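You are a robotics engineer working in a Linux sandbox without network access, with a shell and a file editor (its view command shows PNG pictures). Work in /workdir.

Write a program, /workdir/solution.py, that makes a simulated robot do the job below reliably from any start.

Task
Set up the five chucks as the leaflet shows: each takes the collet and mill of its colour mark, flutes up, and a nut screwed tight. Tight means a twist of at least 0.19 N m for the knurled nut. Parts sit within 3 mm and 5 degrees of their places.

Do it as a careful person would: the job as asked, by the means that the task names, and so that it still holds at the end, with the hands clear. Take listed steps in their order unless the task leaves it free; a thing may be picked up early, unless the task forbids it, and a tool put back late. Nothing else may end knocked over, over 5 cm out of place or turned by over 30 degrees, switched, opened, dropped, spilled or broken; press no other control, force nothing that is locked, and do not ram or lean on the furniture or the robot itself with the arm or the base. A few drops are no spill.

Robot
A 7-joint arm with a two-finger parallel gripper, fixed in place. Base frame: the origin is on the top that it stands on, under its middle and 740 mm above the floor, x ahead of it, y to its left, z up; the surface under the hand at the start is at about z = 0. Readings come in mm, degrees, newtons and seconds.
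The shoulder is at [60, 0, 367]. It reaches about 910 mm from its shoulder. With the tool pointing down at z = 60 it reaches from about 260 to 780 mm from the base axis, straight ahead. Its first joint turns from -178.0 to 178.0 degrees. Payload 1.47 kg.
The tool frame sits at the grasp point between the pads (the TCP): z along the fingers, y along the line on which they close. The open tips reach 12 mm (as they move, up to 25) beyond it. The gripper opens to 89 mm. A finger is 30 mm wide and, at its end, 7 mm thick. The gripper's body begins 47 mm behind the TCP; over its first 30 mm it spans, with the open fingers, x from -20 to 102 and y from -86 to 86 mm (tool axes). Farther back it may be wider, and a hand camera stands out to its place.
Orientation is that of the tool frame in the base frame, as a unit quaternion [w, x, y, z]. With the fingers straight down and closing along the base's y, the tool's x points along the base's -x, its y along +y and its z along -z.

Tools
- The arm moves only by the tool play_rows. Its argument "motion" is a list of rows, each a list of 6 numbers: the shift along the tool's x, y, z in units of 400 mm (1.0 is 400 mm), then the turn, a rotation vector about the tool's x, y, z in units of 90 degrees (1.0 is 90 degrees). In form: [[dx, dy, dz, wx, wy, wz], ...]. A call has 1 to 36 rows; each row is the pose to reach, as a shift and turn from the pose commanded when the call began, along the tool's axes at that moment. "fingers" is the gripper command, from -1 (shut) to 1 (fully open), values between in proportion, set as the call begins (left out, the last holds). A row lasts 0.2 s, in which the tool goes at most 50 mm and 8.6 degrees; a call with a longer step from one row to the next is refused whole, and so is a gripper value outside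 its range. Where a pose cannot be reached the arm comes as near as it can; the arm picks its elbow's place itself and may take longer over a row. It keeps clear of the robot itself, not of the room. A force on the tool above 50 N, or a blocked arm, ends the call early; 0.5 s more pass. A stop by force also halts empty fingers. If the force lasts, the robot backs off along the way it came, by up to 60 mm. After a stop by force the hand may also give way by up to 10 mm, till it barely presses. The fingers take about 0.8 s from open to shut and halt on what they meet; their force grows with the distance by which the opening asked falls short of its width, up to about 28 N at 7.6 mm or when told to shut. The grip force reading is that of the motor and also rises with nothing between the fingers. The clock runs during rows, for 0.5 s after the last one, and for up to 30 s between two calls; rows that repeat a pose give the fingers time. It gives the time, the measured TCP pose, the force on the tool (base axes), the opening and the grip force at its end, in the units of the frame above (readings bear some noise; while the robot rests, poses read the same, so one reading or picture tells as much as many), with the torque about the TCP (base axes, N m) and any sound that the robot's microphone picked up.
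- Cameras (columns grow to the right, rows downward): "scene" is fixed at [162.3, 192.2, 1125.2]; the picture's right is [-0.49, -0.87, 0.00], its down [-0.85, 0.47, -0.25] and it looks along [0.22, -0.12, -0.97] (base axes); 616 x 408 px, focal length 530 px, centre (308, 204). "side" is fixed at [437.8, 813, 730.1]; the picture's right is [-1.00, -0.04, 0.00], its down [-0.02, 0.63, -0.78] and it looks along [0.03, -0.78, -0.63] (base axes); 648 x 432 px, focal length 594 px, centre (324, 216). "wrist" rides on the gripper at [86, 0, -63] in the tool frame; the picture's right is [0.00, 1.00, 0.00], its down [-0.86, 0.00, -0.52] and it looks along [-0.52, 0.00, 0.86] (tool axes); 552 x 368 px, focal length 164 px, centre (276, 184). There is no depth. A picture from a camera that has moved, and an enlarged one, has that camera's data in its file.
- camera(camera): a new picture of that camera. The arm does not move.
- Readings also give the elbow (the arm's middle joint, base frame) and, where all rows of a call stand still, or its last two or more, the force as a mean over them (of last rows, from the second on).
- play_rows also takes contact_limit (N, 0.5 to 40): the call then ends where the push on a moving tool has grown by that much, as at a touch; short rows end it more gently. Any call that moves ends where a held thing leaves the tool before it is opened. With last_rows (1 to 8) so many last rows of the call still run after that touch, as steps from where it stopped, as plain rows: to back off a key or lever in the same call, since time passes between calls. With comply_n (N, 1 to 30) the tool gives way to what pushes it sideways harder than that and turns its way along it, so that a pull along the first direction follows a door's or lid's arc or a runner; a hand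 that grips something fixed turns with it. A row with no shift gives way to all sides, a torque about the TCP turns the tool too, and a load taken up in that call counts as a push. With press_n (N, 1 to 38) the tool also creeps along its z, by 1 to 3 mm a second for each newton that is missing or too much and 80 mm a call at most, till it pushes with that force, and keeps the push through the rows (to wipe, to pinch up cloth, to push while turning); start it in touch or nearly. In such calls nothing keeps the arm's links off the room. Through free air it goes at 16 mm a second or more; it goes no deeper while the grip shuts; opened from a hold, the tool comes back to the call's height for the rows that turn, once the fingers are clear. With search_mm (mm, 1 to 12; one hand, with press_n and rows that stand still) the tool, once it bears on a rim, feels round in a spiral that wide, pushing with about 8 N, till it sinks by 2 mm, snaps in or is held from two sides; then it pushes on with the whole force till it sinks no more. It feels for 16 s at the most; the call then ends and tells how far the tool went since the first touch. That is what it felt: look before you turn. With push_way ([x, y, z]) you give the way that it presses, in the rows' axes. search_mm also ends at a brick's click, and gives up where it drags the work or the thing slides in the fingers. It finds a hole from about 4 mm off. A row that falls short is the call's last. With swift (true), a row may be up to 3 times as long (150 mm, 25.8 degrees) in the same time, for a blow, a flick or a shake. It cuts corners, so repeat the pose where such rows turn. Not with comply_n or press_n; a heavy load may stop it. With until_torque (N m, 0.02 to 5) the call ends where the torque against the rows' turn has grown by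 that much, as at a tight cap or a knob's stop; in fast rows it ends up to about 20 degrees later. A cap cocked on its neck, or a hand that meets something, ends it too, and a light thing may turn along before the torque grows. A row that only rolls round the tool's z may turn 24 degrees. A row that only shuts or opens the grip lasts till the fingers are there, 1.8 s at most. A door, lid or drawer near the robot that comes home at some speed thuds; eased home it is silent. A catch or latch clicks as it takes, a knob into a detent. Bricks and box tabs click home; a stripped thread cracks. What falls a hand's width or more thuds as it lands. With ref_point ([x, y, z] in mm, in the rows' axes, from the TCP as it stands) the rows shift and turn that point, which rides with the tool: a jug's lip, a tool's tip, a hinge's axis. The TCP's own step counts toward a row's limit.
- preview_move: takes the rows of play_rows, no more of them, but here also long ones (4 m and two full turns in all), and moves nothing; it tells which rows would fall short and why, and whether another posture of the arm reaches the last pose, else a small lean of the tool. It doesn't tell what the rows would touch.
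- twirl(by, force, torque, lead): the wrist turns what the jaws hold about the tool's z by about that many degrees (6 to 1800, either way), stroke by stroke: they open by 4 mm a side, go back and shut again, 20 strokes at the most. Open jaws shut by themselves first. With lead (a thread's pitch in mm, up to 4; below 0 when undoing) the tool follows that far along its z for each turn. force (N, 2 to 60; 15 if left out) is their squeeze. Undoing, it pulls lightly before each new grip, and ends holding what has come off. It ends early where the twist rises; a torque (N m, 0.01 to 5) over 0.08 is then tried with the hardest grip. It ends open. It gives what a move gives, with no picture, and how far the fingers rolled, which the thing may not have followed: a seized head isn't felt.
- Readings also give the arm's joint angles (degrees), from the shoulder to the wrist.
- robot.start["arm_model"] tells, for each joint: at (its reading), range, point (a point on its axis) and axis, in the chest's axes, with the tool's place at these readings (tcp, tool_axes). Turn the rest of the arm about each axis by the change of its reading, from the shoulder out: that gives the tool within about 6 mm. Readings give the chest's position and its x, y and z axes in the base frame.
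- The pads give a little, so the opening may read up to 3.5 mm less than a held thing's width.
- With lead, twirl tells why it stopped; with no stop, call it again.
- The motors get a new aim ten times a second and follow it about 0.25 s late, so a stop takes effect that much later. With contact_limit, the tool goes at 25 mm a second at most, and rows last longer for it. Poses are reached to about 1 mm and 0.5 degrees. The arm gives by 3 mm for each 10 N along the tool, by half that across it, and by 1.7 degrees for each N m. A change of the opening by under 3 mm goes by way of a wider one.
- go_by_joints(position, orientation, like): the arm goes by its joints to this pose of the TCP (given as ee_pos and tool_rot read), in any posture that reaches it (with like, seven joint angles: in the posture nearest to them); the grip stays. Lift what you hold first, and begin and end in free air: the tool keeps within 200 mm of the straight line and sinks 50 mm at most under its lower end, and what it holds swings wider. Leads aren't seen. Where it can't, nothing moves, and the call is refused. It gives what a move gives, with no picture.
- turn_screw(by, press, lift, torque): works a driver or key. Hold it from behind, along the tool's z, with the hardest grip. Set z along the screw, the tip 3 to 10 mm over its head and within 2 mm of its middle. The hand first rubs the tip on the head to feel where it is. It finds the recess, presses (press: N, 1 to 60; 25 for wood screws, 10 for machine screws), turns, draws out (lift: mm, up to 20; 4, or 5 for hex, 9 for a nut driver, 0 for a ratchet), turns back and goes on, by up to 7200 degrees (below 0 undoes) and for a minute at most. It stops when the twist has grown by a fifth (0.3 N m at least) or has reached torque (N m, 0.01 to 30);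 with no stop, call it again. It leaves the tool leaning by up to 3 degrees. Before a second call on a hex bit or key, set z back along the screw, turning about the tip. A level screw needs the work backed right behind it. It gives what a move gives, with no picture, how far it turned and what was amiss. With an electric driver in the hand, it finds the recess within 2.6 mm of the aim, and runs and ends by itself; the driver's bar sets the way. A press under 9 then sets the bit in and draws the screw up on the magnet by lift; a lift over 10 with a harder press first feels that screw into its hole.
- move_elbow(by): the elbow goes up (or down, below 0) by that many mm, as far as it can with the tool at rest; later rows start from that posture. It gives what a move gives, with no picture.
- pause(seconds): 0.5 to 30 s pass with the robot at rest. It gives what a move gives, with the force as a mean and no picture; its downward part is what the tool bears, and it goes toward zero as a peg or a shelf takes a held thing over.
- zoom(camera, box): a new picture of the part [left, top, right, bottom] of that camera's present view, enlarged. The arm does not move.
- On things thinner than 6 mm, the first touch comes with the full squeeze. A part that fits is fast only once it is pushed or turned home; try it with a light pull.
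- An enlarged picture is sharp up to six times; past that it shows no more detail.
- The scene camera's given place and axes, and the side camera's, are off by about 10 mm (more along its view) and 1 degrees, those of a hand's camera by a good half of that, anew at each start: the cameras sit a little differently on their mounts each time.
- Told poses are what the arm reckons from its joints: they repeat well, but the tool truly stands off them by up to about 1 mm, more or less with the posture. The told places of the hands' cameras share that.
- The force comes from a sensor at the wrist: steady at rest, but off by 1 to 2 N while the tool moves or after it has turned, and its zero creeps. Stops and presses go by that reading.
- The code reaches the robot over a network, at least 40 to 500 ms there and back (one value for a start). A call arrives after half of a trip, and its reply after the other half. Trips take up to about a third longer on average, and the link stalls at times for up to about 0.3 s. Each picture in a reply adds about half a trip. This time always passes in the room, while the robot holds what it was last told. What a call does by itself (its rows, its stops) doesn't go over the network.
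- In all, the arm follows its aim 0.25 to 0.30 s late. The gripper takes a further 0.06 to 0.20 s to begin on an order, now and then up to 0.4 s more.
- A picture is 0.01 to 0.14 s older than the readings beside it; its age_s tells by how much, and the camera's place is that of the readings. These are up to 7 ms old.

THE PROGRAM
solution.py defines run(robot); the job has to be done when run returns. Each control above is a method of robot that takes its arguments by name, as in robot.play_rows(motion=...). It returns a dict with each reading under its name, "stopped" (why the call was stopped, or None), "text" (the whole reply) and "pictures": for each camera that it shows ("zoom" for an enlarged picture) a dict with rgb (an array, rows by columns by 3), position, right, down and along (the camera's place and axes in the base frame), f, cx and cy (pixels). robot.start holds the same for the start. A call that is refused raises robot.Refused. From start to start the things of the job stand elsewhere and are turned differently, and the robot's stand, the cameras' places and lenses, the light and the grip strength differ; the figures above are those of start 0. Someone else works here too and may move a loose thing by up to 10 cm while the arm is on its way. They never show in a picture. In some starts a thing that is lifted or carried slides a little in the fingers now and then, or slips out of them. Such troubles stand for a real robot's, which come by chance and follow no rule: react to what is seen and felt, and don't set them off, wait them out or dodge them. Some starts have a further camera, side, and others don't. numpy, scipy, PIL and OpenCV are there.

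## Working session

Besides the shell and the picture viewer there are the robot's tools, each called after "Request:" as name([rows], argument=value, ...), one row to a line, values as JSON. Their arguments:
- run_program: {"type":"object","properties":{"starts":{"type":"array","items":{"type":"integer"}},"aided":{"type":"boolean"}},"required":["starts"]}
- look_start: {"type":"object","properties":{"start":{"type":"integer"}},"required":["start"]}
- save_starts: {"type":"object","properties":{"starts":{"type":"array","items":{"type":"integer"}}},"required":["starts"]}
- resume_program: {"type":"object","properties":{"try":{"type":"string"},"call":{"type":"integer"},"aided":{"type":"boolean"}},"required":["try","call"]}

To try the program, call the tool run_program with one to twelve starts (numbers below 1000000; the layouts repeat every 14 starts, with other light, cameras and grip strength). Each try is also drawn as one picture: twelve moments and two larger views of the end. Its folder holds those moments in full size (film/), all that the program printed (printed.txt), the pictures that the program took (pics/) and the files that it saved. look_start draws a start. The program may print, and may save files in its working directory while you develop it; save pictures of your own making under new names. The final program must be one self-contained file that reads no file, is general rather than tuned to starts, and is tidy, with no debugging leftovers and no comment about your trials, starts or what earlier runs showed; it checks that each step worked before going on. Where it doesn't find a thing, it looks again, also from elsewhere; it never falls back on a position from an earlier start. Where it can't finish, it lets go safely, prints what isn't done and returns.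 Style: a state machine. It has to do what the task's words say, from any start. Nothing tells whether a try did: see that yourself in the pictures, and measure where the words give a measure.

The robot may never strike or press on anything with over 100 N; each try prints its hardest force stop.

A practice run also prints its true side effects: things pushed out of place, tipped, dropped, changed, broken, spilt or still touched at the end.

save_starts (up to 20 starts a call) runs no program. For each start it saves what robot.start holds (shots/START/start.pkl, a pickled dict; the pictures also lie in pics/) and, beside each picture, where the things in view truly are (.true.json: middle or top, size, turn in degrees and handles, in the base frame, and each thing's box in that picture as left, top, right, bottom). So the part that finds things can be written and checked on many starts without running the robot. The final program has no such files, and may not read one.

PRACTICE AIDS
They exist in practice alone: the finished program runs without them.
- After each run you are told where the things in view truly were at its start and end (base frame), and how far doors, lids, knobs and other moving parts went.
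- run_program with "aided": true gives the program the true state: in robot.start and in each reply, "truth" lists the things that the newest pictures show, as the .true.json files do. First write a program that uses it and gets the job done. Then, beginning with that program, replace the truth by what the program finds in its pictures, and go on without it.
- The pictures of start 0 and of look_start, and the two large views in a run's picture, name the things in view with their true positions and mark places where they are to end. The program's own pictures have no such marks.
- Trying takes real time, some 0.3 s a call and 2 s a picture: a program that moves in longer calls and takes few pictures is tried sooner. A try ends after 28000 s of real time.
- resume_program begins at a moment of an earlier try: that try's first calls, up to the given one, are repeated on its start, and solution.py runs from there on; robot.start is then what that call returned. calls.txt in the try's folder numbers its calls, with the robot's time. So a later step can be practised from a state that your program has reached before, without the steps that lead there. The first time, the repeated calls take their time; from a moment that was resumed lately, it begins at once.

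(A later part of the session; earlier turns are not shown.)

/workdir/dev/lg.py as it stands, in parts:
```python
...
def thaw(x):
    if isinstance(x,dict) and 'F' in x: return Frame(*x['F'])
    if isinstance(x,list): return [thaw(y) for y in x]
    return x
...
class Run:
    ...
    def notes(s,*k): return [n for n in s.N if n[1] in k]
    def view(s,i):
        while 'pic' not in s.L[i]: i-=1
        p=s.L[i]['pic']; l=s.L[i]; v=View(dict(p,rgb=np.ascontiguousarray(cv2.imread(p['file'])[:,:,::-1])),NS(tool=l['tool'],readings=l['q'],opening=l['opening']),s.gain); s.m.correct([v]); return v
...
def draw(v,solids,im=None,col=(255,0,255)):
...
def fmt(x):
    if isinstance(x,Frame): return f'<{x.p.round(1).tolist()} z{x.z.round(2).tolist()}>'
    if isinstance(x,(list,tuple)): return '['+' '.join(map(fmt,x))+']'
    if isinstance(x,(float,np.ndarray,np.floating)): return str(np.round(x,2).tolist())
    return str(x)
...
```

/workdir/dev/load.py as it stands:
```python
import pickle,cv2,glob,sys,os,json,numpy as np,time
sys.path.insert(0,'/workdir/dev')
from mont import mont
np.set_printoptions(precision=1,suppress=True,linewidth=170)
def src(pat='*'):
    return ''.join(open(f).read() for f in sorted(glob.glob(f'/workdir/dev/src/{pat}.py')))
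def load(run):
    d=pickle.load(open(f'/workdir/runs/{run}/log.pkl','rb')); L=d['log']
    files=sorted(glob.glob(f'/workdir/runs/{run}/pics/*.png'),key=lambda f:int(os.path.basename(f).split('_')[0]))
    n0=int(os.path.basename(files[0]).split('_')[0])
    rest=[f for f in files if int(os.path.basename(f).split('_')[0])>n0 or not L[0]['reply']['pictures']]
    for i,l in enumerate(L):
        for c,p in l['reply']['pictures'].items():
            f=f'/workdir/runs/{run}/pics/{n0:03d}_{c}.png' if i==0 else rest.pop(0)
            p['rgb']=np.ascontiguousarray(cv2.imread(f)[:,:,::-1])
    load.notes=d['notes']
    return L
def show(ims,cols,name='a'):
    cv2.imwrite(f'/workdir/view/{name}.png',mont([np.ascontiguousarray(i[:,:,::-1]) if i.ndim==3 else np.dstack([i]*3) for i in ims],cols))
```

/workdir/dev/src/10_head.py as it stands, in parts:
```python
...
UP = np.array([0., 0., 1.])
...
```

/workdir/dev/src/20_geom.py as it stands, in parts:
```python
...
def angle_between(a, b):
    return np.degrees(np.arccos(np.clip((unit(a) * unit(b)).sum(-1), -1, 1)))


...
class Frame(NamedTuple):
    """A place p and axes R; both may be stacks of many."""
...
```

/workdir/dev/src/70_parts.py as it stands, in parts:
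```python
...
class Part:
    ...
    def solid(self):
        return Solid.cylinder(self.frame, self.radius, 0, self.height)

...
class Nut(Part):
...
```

```bash
cd /workdir/dev; cat > /tmp/b.py <<'E'
from lg import *
rows=[]
for f in sorted(glob.glob('/workdir/runs/0*/log.pkl')):
    s=f.split('/')[3]
    if int(s[:3])<17 or s[:3]=='021': continue
    d=pickle.load(open(f,'rb')); N=thaw(d['notes']); L=d['log']; part=None
    for n in N:
        if n[1]=='state': part=n[3]
        if n[1]=='held': h=n
        if n[1]=='aim': a=n
        if n[1]=='foot' and part.startswith('mill') and n[3]==62 and n[2]<66:
            r=L[n[0]-1]['reply']; r0=L[n[0]-2]['reply']
            rows.append((s,part.split()[3],n[2],r['force'][2]-r0['force'][2],'stopped' in r['text'],h[7],h[8],angle_between(a[2].z,-UP)))
A=np.array([r[2:] for r in rows],float); print(len(A)); print(np.percentile(A,[0,2,5,25,50,75,95,100],axis=0).round(2).T)
for r in rows:
    if not r[4] or r[5]<.5: print(fmt(r))
R=Run('023_180'); ims=[]
for n in R.notes('examine','seated','drop','change'):
    if n[0]>=[m[0] for m in R.notes('drop') if 'nut of the yellow' in m[2]][0] and len(ims)<6:
        print(fmt(n))
        if n[1] in('examine','seated'):
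            p=Nut('red'); p.frame=n[4] if n[1]=='examine' else Frame(np.array([460,126,85.])); ims.append(draw(R.view(n[0]-1),[p.solid()]))
show(ims,3)
E
./py /tmp/b.py
```

```text
156
[[59.5 60.7 61.5 61.9 62.  62.3 63.  63.8]
 [-6.4 -3.2 -0.8  0.   0.6  1.1  1.9  3.8]
 [ 0.   0.   1.   1.   1.   1.   1.   1. ]
 [ 0.   0.7  0.7  0.9  1.   1.   1.   1. ]
 [ 0.   0.5  0.6  0.8  0.9  0.9  1.   1. ]
 [ 0.   0.   0.   0.1  0.1  9.8 22.6 61.1]]
[017_start144 red 61.75 3.8 False 1.0 0.8 0.07]
[017_start146 red 61.91 1.9 False 1.0 0.89 0.17]
[022_start173 white 59.48 1.3 False 0.94 1.0 0.01]
[022_start177 blue 61.14 2.5 False 1.0 0.88 0.14]
[023_start183 green 60.86 0.2 False 0.0 0.0 60.03]
[023_start185 green 60.01 -0.1 False 1.0 0.75 1.55]
[023_start187 red 60.08 -0.5 False 1.0 0.34 59.94]
[725 drop nut of the yellow chuck [469.05, 124.99, 205.36] 0.98]
[734 seated yellow 0.18 0.29 [1.15, 0.64, -0.0]]
[775 change [486.68, 137.62, 85.0] 0.23]
[775 change [283.03, -445.04, 10.0] 0.09]
[775 change [500.82, 83.88, 10.0] 0.08]
[775 change [452.74, 98.02, 60.0] 0.06]
[781 examine nut yellow <[436.0, 110.6, 117.6] z[-0.0, -0.0, -1.0]> 0.28 0 [486.68, 137.62, 85.0] 3]
[788 examine nut yellow <[301.3, -468.1, 28.0] z[0.0, 0.0, 1.0]> -0.14 0 [283.03, -445.04, 10.0] 3]
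[792 examine nut yellow <[670.8, -45.4, 35.4] z[0.23, 0.97, 0.0]> 0.1 0 [691.96, -73.15, 17.0] 1]
[808 change [486.68, 137.62, 85.0] 0.23]
[808 change [283.03, -445.04, 10.0] 0.09]
[808 change [500.82, 83.88, 10.0] 0.08]
[808 change [452.74, 98.02, 60.0] 0.06]
[815 examine nut yellow <[534.4, 144.4, 70.5] z[-0.0, -0.0, 1.0]> 0.31 0 [500.82, 83.88, 10.0] 3]
[818 examine nut yellow <[438.3, -216.7, 37.7] z[-0.0, -0.0, 1.0]> 0.34 0 [479.71, -196.04, 17.0] 1]
```

```bash
cd /workdir/dev; wc -l src/*; cat src/90_job*
```

```text
    31 src/10_head.py
     5 src/11_dev.py
   127 src/20_geom.py
   170 src/30_arm_model.py
   198 src/40_motion.py
   306 src/50_vision.py
   261 src/60_bench.py
   441 src/70_parts.py
   314 src/80_plan.py
   584 src/90_job.py
  2437 total
# ----------------------------------------------------------------- the job

MOST_FAILURES = 9    # with one part
MOST_TROUBLES = 40   # in all
MOST_ALARMS = 3      # that the block has moved
MOST_SEARCHES = 3    # after one survey
FREE_RUN = 1000.     # a nut runs down freely for nearly three turns
THREAD_LEAD = 1.5
TIGHT = .3           # N m, safely over the twist that the task asks for
SURE = .7            # how well a close look must fit to leave no doubt
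CLEAR = .55          # how well a sighting from afar must fit to be trusted
BLIND = Solid(Frame.flat(0, 0), (-2e3, -2e3, -100), (2e3, 2e3, 290))


class State(Enum):
    SURVEY = auto()
    CALIBRATE = auto()
    MAP = auto()
    SEARCH = auto()
    CHOOSE = auto()
    APPROACH = auto()
    GRASP = auto()
    CARRY = auto()
    INSERT = auto()
    RESUME = auto()
    TIGHTEN = auto()
    VERIFY = auto()
    PARK = auto()
    NUDGE = auto()
    SHOVE = auto()
    RECOVER = auto()
    RECHECK = auto()
    RETIRE = auto()
    END = auto()


class Look(NamedTuple):
    """A close look for a part at a place, and what came of it."""
    place: np.ndarray
    frame: Frame
    sureness: float


def stations(mat, offset):
    """Postures high over the known mat, by azimuth, from which to survey it."""
    found = {}
    for azimuth, reach in product(range(offset - 140, 75, 30), (440, 465, 490, 410, 380, 350)):
        q = plain_posture(azimuth, reach, 400, 20)
        inside = cv2.pointPolygonTest(mat, tool_at(q).p[:2].tolist(), True)
        if inside > 105 and self_gap(link_frames(q)) > 5:
            found.setdefault(azimuth, q)
    return found


class Job:
    """The state machine. Each state is the method of its name and returns the next state."""

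    def __init__(self, robot):
        self.arm = Arm(robot)
        self.eyes = Eyes(self.arm)
        self.overview = [View(picture) for picture in robot.start["pictures"].values()]
        self.parts = [kind(colour) for kind in (Collet, Mill, Nut) for colour in COLOURS]
        self.bench = None
        self.wide_views, self.views = [], []
        self.former_views, self.former_frames = [], {}  # of the last survey that found everything
        self.looks = defaultdict(list)  # for each part, since the last survey
        self.searches = self.troubles = self.alarms = self.sweep_offset = 0
        self.part = self.pick = self.place = None
        self.parking = self.map_doubted = False
        self.held = None   # the part's frame in the tool's, while it is in the hand
        self.way_out = []  # poses that lead the hand back into free air

    def run(self):
        state = State.SURVEY
        while state is not State.END:
            note("state", state.name, str(self.part))
            try:
                state = getattr(self, state.name.lower())()
            except Exception as trouble:  # whatever has gone wrong, the hand must not be left in the work
                print(f"{state.name.lower()}: {trouble}")
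                note("trouble", state.name, str(trouble), isinstance(trouble, Trouble) or print(__import__("traceback").format_exc()[-700:]))
                self.troubles += 1
                state = State.RECOVER if self.troubles < MOST_TROUBLES else State.RETIRE

    # -- moving and looking

    def things(self, without=None):
        parts = [part.solid() for part in self.parts if part.frame and part is not without]
        return self.bench.solids() + STAND + parts

    def obstacles(self):
        return self.things(self.part) + self.bench.walls()

    def go(self, posture):
        hand = hand_spheres(self.arm.opening, self.part.spheres(self.held) if self.held else None)
        if self.bench:
            toll = self.bench.toll if self.held else None
            self.arm.travel(posture, Space(self.things(), self.bench.walls() + self.bench.headroom(), hand, toll))
        else:
            self.arm.travel(posture, Space([BLIND], [], hand))

    def look_at(self, points, distance, slants, headings, rolls, margin=0.):
        """A list with a view of the points, or with none; angles count from their azimuth."""
        azimuth, bench = azimuth_of(points.mean(0)), self.bench
        plan = plan_look(points, distance, slants, azimuth + headings, azimuth + rolls,
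                         self.things() + bench.walls() + bench.headroom(), bench.covers() + bench.rack)
        if plan.path is None:
            return []
        try:
            self.go(plan.posture)
        except NoWay:
            return []
        return [self.eyes.on(points, margin)]

    def back_out(self):
        while self.way_out:
            tool = self.way_out.pop()
            if not self.arm.line(tool, step=20):
                self.arm.move(tool, step=20)

    def holding(self):
        return abs(self.arm.opening - 2 * self.part.radius + 1) < 4

    def look_in_hand(self, view, tolerance=0.):
        """Follows a slide of the part in the fingers."""
        held = view.tool.inverse() @ self.part.locate_held([view], view.tool @ self.held)
        if length(held.p - self.held.p) > tolerance:
            self.held = held

    def let_go(self, frame):
        self.part.frame, self.held = frame, None
        self.arm.grip(2 * self.part.radius + FINGER_ROOM - 2)

    def over(self, foot, axis=UP):
        """The tool's pose at which the held part has its foot there and points along the axis."""
        axes = swing((self.arm.aim @ self.held).z, axis) @ self.arm.aim.R
        return Frame(foot - axes @ self.held.p, axes)

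    def lower(self, foot, axis=UP):
        """Lowers the held part until it touches or its foot is there; gives the foot's height."""
        arm = self.arm
        if (arm.aim @ self.held).p[2] < foot[2] + 12 or arm.line(self.over(foot + UP * 10, axis), contact_limit=4):
            arm.line(self.over(foot, axis), step=1.5, contact_limit=4)
        return (arm.tool @ self.held).p[2]

    # -- finding the parts

    def seat(self, part):
        return self.bench.chuck(part.colour, part.seat - THREAD_LEAD * min(part.turned / 360, 3))

    def at_seat(self, part):
        return part.frame is not None and part.tilt() < ASKEW and length(part.frame.p - self.seat(part).p) < 3

    def vacant(self, part, frame):
        return gap(frame, part.shape, [other.solid() for other in self.parts if other.frame]) > -4

    def look_closely(self, part, near):
        """Looks for the part near a point from three sides, and takes a sure sighting as its place."""
        views = []
        for slants, heading in ((about(32, 7, 1), -80), (about(0, 15, 2), 0), (about(32, 7, 1), 80)):
            sight = partial(self.look_at, near + circle(12, 4, 8), margin=50)
            views += (sight(210, slants, about(heading, 25, 2), about(0, 30, 3))
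                      or sight(320, about(slants[0], 12, 2), about(heading, 25, 3), about(0, 30, 3)))
        frame, sureness = part.examine(views, near, self.things(), self.bench.covers()) if views else (None, 0)
        self.looks[part].append(Look(near, frame, sureness))
        if sureness > SURE:
            self.adopt(part, frame)

    def adopt(self, part, frame):
        part.frame = frame
        if self.at_seat(part):
            part.frame, part.done = self.seat(part), part.kind != "nut"
        elif any(length(other.frame.p - frame.p) < 15 for other in self.parts
                 if other.frame and other.kind == part.kind == "nut" and other is not part):
            part.frame = None

    def seen_on_chuck(self, part):
        mark = self.seat(part).points(circle(part.radius, part.mark, 8))
        views = self.look_at(mark, 220, about(26, 5, 1), about(0, 30, 3), about(0, 30, 3), 25)
        return bool(views) and part.seated(views, self.seat(part))

    def track_down(self, part, leads):
        """Looks closely where the part was, where the bench has changed and at the doubtful leads."""
        known = [other.rims(frame, 8) for other, former in self.former_frames.items()
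                 for frame in (former, other.frame) if frame and other.frame is not former]
        places = [part.last] if part.last is not None and part is not self.part else []
        places += changes(self.views, self.former_views, self.bench, known)[:self.searches + 1]
        places += [frame.point(UP * part.mark) for score, frame in leads[:self.searches + 1]
                   if score > .35 / self.searches]
        looks = self.looks[part]
        for near in places:
            if part.frame is None and all(length(near - look.place) > 25 for look in looks):
                self.look_closely(part, near)
        best = max(looks, key=attrgetter("sureness"), default=None)
        if part.frame is None and best and best.sureness > SURE - .05 * self.searches:
            self.adopt(part, best.frame)
        elif part.frame is None and self.searches == MOST_SEARCHES and leads and leads[0][0] > CLEAR:
            self.adopt(part, leads[0][1])

    def find_parts(self, missing):
        """Takes clear sightings as they are, and tracks the other parts down."""
        finder = Finder(self.views, self.bench)
        for part in missing:
            score, frame = next((lead for lead in finder.leads(part) if self.vacant(part, lead[1])), (0, None))
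            note("lead", part.kind, part.colour, score, frame)
            if score > CLEAR and frame.z[2] > .99 and not part.failures:
                part.frame = frame
        for part in missing:
            if part.frame is None:
                self.track_down(part, [lead for lead in finder.leads(part) if self.vacant(part, lead[1])])

    # -- the states

    def survey(self):
        """Sweeps the wrist camera over the whole bench."""
        if self.bench is None:
            self.arm.move(self.arm.aim.moved(UP * max(0, 380 - self.arm.tool.p[2])), opening=WIDE)
        for view in self.former_views:
            view.masks.clear()
        self.wide_views, self.views, visited = [], [], []
        while True:
            mat = mat_outline(self.overview + self.wide_views)
            ahead = {azimuth: q for azimuth, q in stations(mat, self.sweep_offset).items() if azimuth not in visited}
            if not ahead:
                return State.MAP if self.arm.joint_errors.any() else State.CALIBRATE
            visited.append(min(ahead, key=lambda azimuth: abs(azimuth - azimuth_of(self.arm.tool.p))))
            self.go(ahead[visited[-1]])
            if self.arm.opening < WIDE - 3:
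                self.arm.grip(WIDE)
            self.wide_views.append(self.eyes.whole())
            self.views += [self.eyes.zoom((.5, row), .5) for row in (.27, .66)]

    def calibrate(self):
        """Finds how the wrist camera sits, by looking at the block from several sides."""
        self.bench = Bench(self.wide_views, self.views)
        block, screens, mount = self.bench.block, self.bench.screens, self.eyes.mount
        labels = block.points(grid(CHUCK_X, [-48], [LABEL_Z]))
        for slant, heading, roll in ((0, 0, 85), (35, 90, 40), (35, 0, 0), (-20, 0, 0), (35, -90, -40), (0, 0, -85)):
            self.views += self.look_at(labels, 290, about(slant, 10, 1), about(heading, 25, 2), about(roll, 15, 2), 55)
        fit_block(self.views, block, screens, (30, 22, 14, 10, 7, 4, 4, 2, 1.5), mount, least_share=.7)
        mount.correct(self.wide_views)
        self.arm.joint_errors = mount.error[6:]
        note('mount', self.eyes.mount.error)
        return State.MAP

    def map(self):
        """Works out where the fixtures are, and which of the loose parts are still where they were."""
        seated = [part for part in self.parts if self.at_seat(part)]
        self.bench = bench = Bench(self.wide_views, self.views, self.bench)
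        for rack in bench.rack[:1]:
            corners = rack.frame.points(grid((-150, 150), (-80, 80), (30, 70)))
            for heading in (-30, 30):
                self.views += self.look_at(corners, 300, (40, 30, -40), about(heading, 20, 1), about(0, 30, 1))
        note('bench', bench.block, [s.frame for s in bench.leaflet[1:2] + bench.rack + bench.tray[:1]])
        for part in self.parts:
            if part in seated:
                part.frame = self.seat(part)
            elif part.frame and part.score(self.views, part.frame, bench.covers(), doubt=.25) < .45:
                part.lose()
        self.looks.clear()
        self.searches, self.map_doubted = 0, False
        return State.SEARCH

    def search(self):
        """Looks at what has been seen least, more closely each time, and finds the loose parts."""
        self.searches += 1
        tried = []
        for _ in range(5):
            places = self.bench.unseen(self.views, .3 + .4 * self.searches)
            places = places[distance_to(tried, places) > 0]
            near = length(places[:, None] - places) < 150
            if not len(places) or near.sum(1).max() < 6:
                break
            patch = places[near[near.sum(1).argmax()]]
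            tried.append(Solid.cylinder(Frame(patch.mean(0)), 160, -99, 99))
            self.views += self.look_at(np.r_[patch, patch.mean(0) + circle(120, 0, 6)], 330,
                                       about(20, 17, 2), about(0, 40, 2), about(0, 40, 2))
        missing = [part for part in self.waiting() if part.frame is None]
        self.find_parts(missing)
        self.bench.add_rack_step([part.frame.p for part in self.parts if part.kind == "mill" and part.frame])
        note("found", [(part.kind, part.colour, part.frame) for part in self.parts])
        if all(part.frame for part in missing):
            self.former_views, self.former_frames = self.views, {part: part.frame for part in self.parts}
        elif self.searches < MOST_SEARCHES:
            return State.SEARCH
        return State.CHOOSE

    def waiting(self):
        """The parts that are still to be set, leaving out the chucks that had to be given up."""
        given_up = {part.colour for part in self.parts if part.failures >= MOST_FAILURES and not part.done}
        return [part for part in self.parts if not part.done and part.colour not in given_up]

    def choose(self):
        """Takes the parts in the leaflet's order; one that keeps giving trouble waits for the others of its kind."""
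        waiting = self.waiting()
        if not waiting:
            return State.RETIRE
        due = [part for part in waiting if part.kind == waiting[0].kind]
        if not any(part.frame for part in due):
            for part in due:
                part.failures += 3
            return State.SURVEY
        self.part = min((part for part in due if part.frame),
                        key=lambda part: (part.failures // 2, -part.failures, abs(reach_of(part.frame.p) - EASY_REACH)))
        return State.APPROACH

    def approach(self):
        """Plans the transfer, goes to the part and looks where it is now."""
        part, expected = self.part, self.part.frame
        if self.map_doubted:
            return State.SURVEY
        if part.kind == "nut" and self.at_seat(part):
            return State.RESUME
        transfer = plan_transfer(part, self.bench, self.obstacles())
        note("plan", transfer)
        if transfer is None:
            return State.NUDGE
        self.arm.grip(transfer.opening)
        self.go(transfer.pick.posture)
        view = self.eyes.on(part.rims(expected), 25)
        if view.sees(expected.point(UP * part.mark)):
            part.lose()
            part.frame = part.locate([view], expected, 15)
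        shift = part.frame.point(UP * part.tips) - expected.point(UP * part.tips)
        if length(shift) > 8 or angle_between(part.frame.z, expected.z) > ASKEW:
            if part.tilt() > LYING:
                part.lose()
            raise Trouble(f"the {part} rests otherwise than was thought")
        self.pick, self.parking = [tool.moved(shift) for tool in transfer.pick.path], transfer.parking
        return State.GRASP

    def grasp(self):
        """Goes down round the part, closes on it and lifts it."""
        arm, part = self.arm, self.part
        _, hover, lifted, grasp = self.pick
        rest = part.frame
        part.lose()
        part.misses.append(grasp.p)
        arm.move(hover)
        for back, tool in ((hover, lifted), (lifted, grasp)):
            self.way_out.append(back)
            if not arm.line(tool, contact_limit=5) and length(arm.tool.p - grasp.p) > 5.5:
                raise Trouble(f"the hand met something on its way to the {part}")
        arm.grip(0)
        if not self.holding():
            raise Trouble(f"the fingers did not close on the {part}")
        part.misses.clear()
        held = arm.tool.inverse() @ rest @ Frame(UP * part.tips)
        held = Frame(held.p * [1, 0, 1], swing(held.z, held.z * [1, 0, 1]) @ held.R)
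        self.held = held @ Frame(-UP * part.tips)
        self.back_out()
        if self.parking:
            return State.PARK
        if self.holding():
            self.look_in_hand(self.eyes.on(part.rims(arm.tool @ self.held), 10), 4)
        return State.CARRY

    def bring(self, plan):
        """Takes the held part to where a plan to set it down begins."""
        if plan.path is None:
            raise Trouble(f"the {self.part} cannot be set down as it is held")
        if self.holding():
            self.go(plan.posture)
        if not self.holding():
            raise Trouble(f"the {self.part} has left the fingers")

    def carry(self):
        """Takes the part over its chuck, and looks whether the block still stands there."""
        part = self.part
        self.place = plan_insert(part, self.held.inverse(), self.bench.chuck(part.colour), self.obstacles())
        note("place", self.place)
        self.bring(self.place)
        in_hand = Solid.cylinder(self.arm.tool @ self.held, part.radius + 3, -5, part.height)
        if self.alarms < MOST_ALARMS and not self.bench.block_stands(self.eyes.zoom((.5, .35), .65), [in_hand]):
            self.alarms += 1
            self.map_doubted = True
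            raise Trouble("the block is not where it was")
        return State.INSERT

    def aim_at_chuck(self):
        """Looks how the part sits in the hand and where its chuck's axis is; gives the latter."""
        part, chuck = self.part, self.bench.chuck(self.part.colour)
        view = self.eyes.on(np.r_[part.rims(self.arm.tool @ self.held), chuck.points(circle(16, 95, 8))], 10)
        self.look_in_hand(view)
        if part.kind == "mill":
            collet, share = Collet(part.colour).fit([view], chuck.moved(UP * Collet.seat), (1, 1, .01, .01, .01))
            if share > .5 and length(collet.p[:2] - chuck.p[:2]) < 3:
                chuck = collet
        note("aim", self.held, chuck)
        return chuck.p * [1, 1, 0]

    def insert(self):
        """Lowers the part onto its chuck, feeling for the way in if it lands on the rim."""
        arm, part = self.arm, self.part
        axis = self.aim_at_chuck()
        home = release_height(part, self.held.inverse())
        self.way_out = [self.over(axis + UP * (part.entry + part.spare))]
        arm.move(self.way_out[0])
        depth = home - 2 * (home == part.seat)
        height = self.lower(axis + UP * depth)
        note("foot", height, home)
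        if home + 4 < height < part.entry + 8 and self.holding():
            arm.feel_down(4 + part.failures)
            height = self.lower(np.r_[(arm.aim @ self.held).p[:2], depth])
            note("foot", height, home)
        if height > max(home + 4, part.seat + 10) and self.holding():
            raise Trouble(f"the {part} does not go home")
        aside = length(((arm.tool @ self.held).p - axis)[:2])
        part.done = part.kind == "mill" and self.holding() and abs(height - part.seat) < 2.5 and aside < 6
        self.let_go(self.seat(part))
        return State.TIGHTEN if part.kind == "nut" else State.VERIFY

    def resume(self):
        """Goes back to a nut that is on its chuck but not yet tight."""
        part = self.part
        self.place = plan_insert(part, part.grip(), self.bench.chuck(part.colour), self.obstacles())
        if self.place.path is None:
            raise Trouble(f"the hand cannot get at the {part}")
        self.arm.grip(2 * part.radius + FINGER_ROOM - 2)
        self.go(self.place.posture)
        return State.TIGHTEN

    def stroke(self):
        """One turn of the hand with the nut; gives how far it went and the twist at its end."""
        arm, most = self.arm, self.place.stroke
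        idle, roll, creeping = arm.torque[2], 0., False
        while roll < most - 3 and arm.torque[2] - idle < TIGHT and not arm.cramped():
            free = FREE_RUN - self.part.turned - roll
            if creeping:
                roll += arm.roll(3, 3, THREAD_LEAD)
            else:
                angle = min(most - roll, free if free > 10 else 120)
                went = arm.roll(angle, 23 if free > 10 else 5, THREAD_LEAD, until_torque=.2)
                roll, creeping = roll + went, went < angle
            note("stroke", self.part.turned + roll, arm.torque[2] - idle)
        return roll, arm.torque[2] - idle

    def tighten(self):
        """Screws the nut down by one stroke, and goes on until the wrist feels that it is tight."""
        arm, part = self.arm, self.part
        start = Frame(part.frame.point(part.grip().p), self.place.path[-1].R)
        self.way_out = [start.moved(UP * 70)]
        arm.move(start, contact_limit=8)
        arm.grip(0)
        if not self.holding():
            if not part.turned:
                part.lose()
            raise Trouble(f"the {part} is not on its chuck")
        roll, twist = self.stroke()
        if twist >= TIGHT and part.turned + roll < FREE_RUN / 2:
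            arm.roll(-roll - 20, 23, THREAD_LEAD)
            raise Trouble(f"the {part} binds before it is down")
        part.turned += roll
        self.let_go(self.seat(part))
        if twist >= TIGHT:
            note("tight", part.turned, twist)
            part.done, self.way_out = True, [arm.aim.moved(UP * 70)]
            return State.VERIFY
        arm.roll(-roll, 23)
        if roll < 20:
            raise Trouble(f"the arm has no room to turn the {part}")
        if part.turned > 2 * FREE_RUN:
            raise Trouble(f"the {part} does not get tight")
        return State.TIGHTEN

    def verify(self):
        """Draws the hand back. A part that was not felt to be home is looked at, if need be from the side."""
        part = self.part
        self.back_out()
        part.done = (part.done or part.seated([self.eyes.on(part.rims(part.frame), 15)], part.frame)
                     or self.seen_on_chuck(part))
        if not part.done:
            part.lose()
            raise Trouble(f"the {part} does not sit right")
        return State.CHOOSE

    def park(self):
        """Stands or lays the part on the mat, to be gripped anew."""
        part, grip, solids = self.part, self.held.inverse(), self.obstacles()
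        for upright in (True, False) if can_stand(part, grip) else (False, True):
            plan = plan_park(part, grip, upright, parking_places(self.arm.tool.p, self.bench, solids), solids)
            if plan.path:
                break
        self.bring(plan)
        rest = plan.path[-1] @ self.held
        rest = rest.moved(-UP * part.rims(rest)[:, 2].min())
        self.way_out = [plan.path[1]]
        self.arm.move(plan.path[1])
        self.lower(rest.p - UP * 8, rest.z)
        self.let_go(self.arm.tool @ self.held if rest.z[2] < .9 else rest)
        self.back_out()
        part.parkings += 1
        if part.parkings > 2:
            raise Trouble(f"the {part} had to be set down again")
        return State.APPROACH if self.parking else State.CHOOSE

    def nudge(self):
        """Rolls a part that the hand cannot get round toward free space, by stroking over its top."""
        arm, part = self.arm, self.part
        plan = plan_nudge(part, self.obstacles()) if part.tilt() > ASKEW or part.failures > 2 else NO_PLAN
        note("nudge", plan)
        if part.tilt() > LYING and (plan.path is None or part.failures % 4 == 3):
            return State.SHOVE
        if plan.path:
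            hover, touch, end = plan.path
            arm.grip(0)
            self.go(plan.posture)
            for _ in range(3):
                self.way_out = [hover]
                if (arm.line(touch.moved(UP * 5), contact_limit=3)
                        and arm.line(touch.moved(-UP * 3), step=1, contact_limit=2)):
                    break
                arm.line(arm.aim.moved(-UP))
                arm.line(arm.aim.moved(end.p - touch.p + UP), step=15)
                self.back_out()
        part.lose()
        raise Trouble(f"the hand cannot get round the {part}")

    def shove(self):
        """Pushes a lying part that cannot be rolled free out of its gap."""
        arm, part = self.arm, self.part
        plan = plan_shove(part, self.bench, self.obstacles())
        note("shove", plan)
        if plan.path:
            hover, start, end = plan.path
            arm.grip(0)
            self.go(plan.posture)
            self.way_out = [hover]
            arm.line(start, contact_limit=3)
            if length(arm.tool.p - start.p) < 4:
                arm.line(end, contact_limit=8)
                self.way_out = [hover.moved(arm.tool.p - start.p)]
                part.frame = part.frame.moved(arm.tool.p - start.p)
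        part.lose()
        raise Trouble(f"the hand cannot get round the {part}")

    def recover(self):
        """Gets the hand back into free air after a step has failed."""
        part = self.part
        if part is None:
            self.sweep_offset = (self.sweep_offset + 10) % 30
            return State.SURVEY
        part.failures += 1
        self.arm.rest()
        if self.held and self.holding():
            self.back_out()
            self.map_doubted |= part.failures % 3 == 0
            return State.PARK if self.parking or self.map_doubted else State.CARRY
        if self.held:
            below = (self.arm.tool @ self.held).point(UP * part.mark)[:2]
            part.last = np.r_[below, self.bench.level(below) + 30]
        self.let_go(part.frame)
        self.back_out()
        return State.CHOOSE if part.frame else State.RECHECK

    def recheck(self):
        """Looks for the part where it was lost; if it is not there, the bench is surveyed anew."""
        part = self.part
        if length((part.last - self.seat(part).p)[:2]) < 30 and self.seen_on_chuck(part):
            self.adopt(part, self.seat(part))
        else:
            self.look_closely(part, part.last)
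        return State.CHOOSE if part.frame else State.SURVEY

    def retire(self):
        """Sets down what is still held, takes the hand clear and tells what is left undone."""
        try:
            if self.held:
                self.way_out = [self.arm.aim]
                self.lower((self.arm.aim @ self.held).p * [1, 1, 0] - UP * 4)
                self.let_go(None)
            self.back_out()
            self.go(plain_posture(azimuth_of(self.arm.tool.p), 440, 400, 20))
            note("end view", self.eyes.on(self.bench.block.points(grid((-220, 220), (-70, 70), (35, 150)))) and 0)
        except Trouble as trouble:
            print(f"retire: {trouble}")
        for part in self.parts:
            if not part.done:
                print(f"not done: the {part}")
        return State.END


def run(robot):
    Job(robot).run()
```

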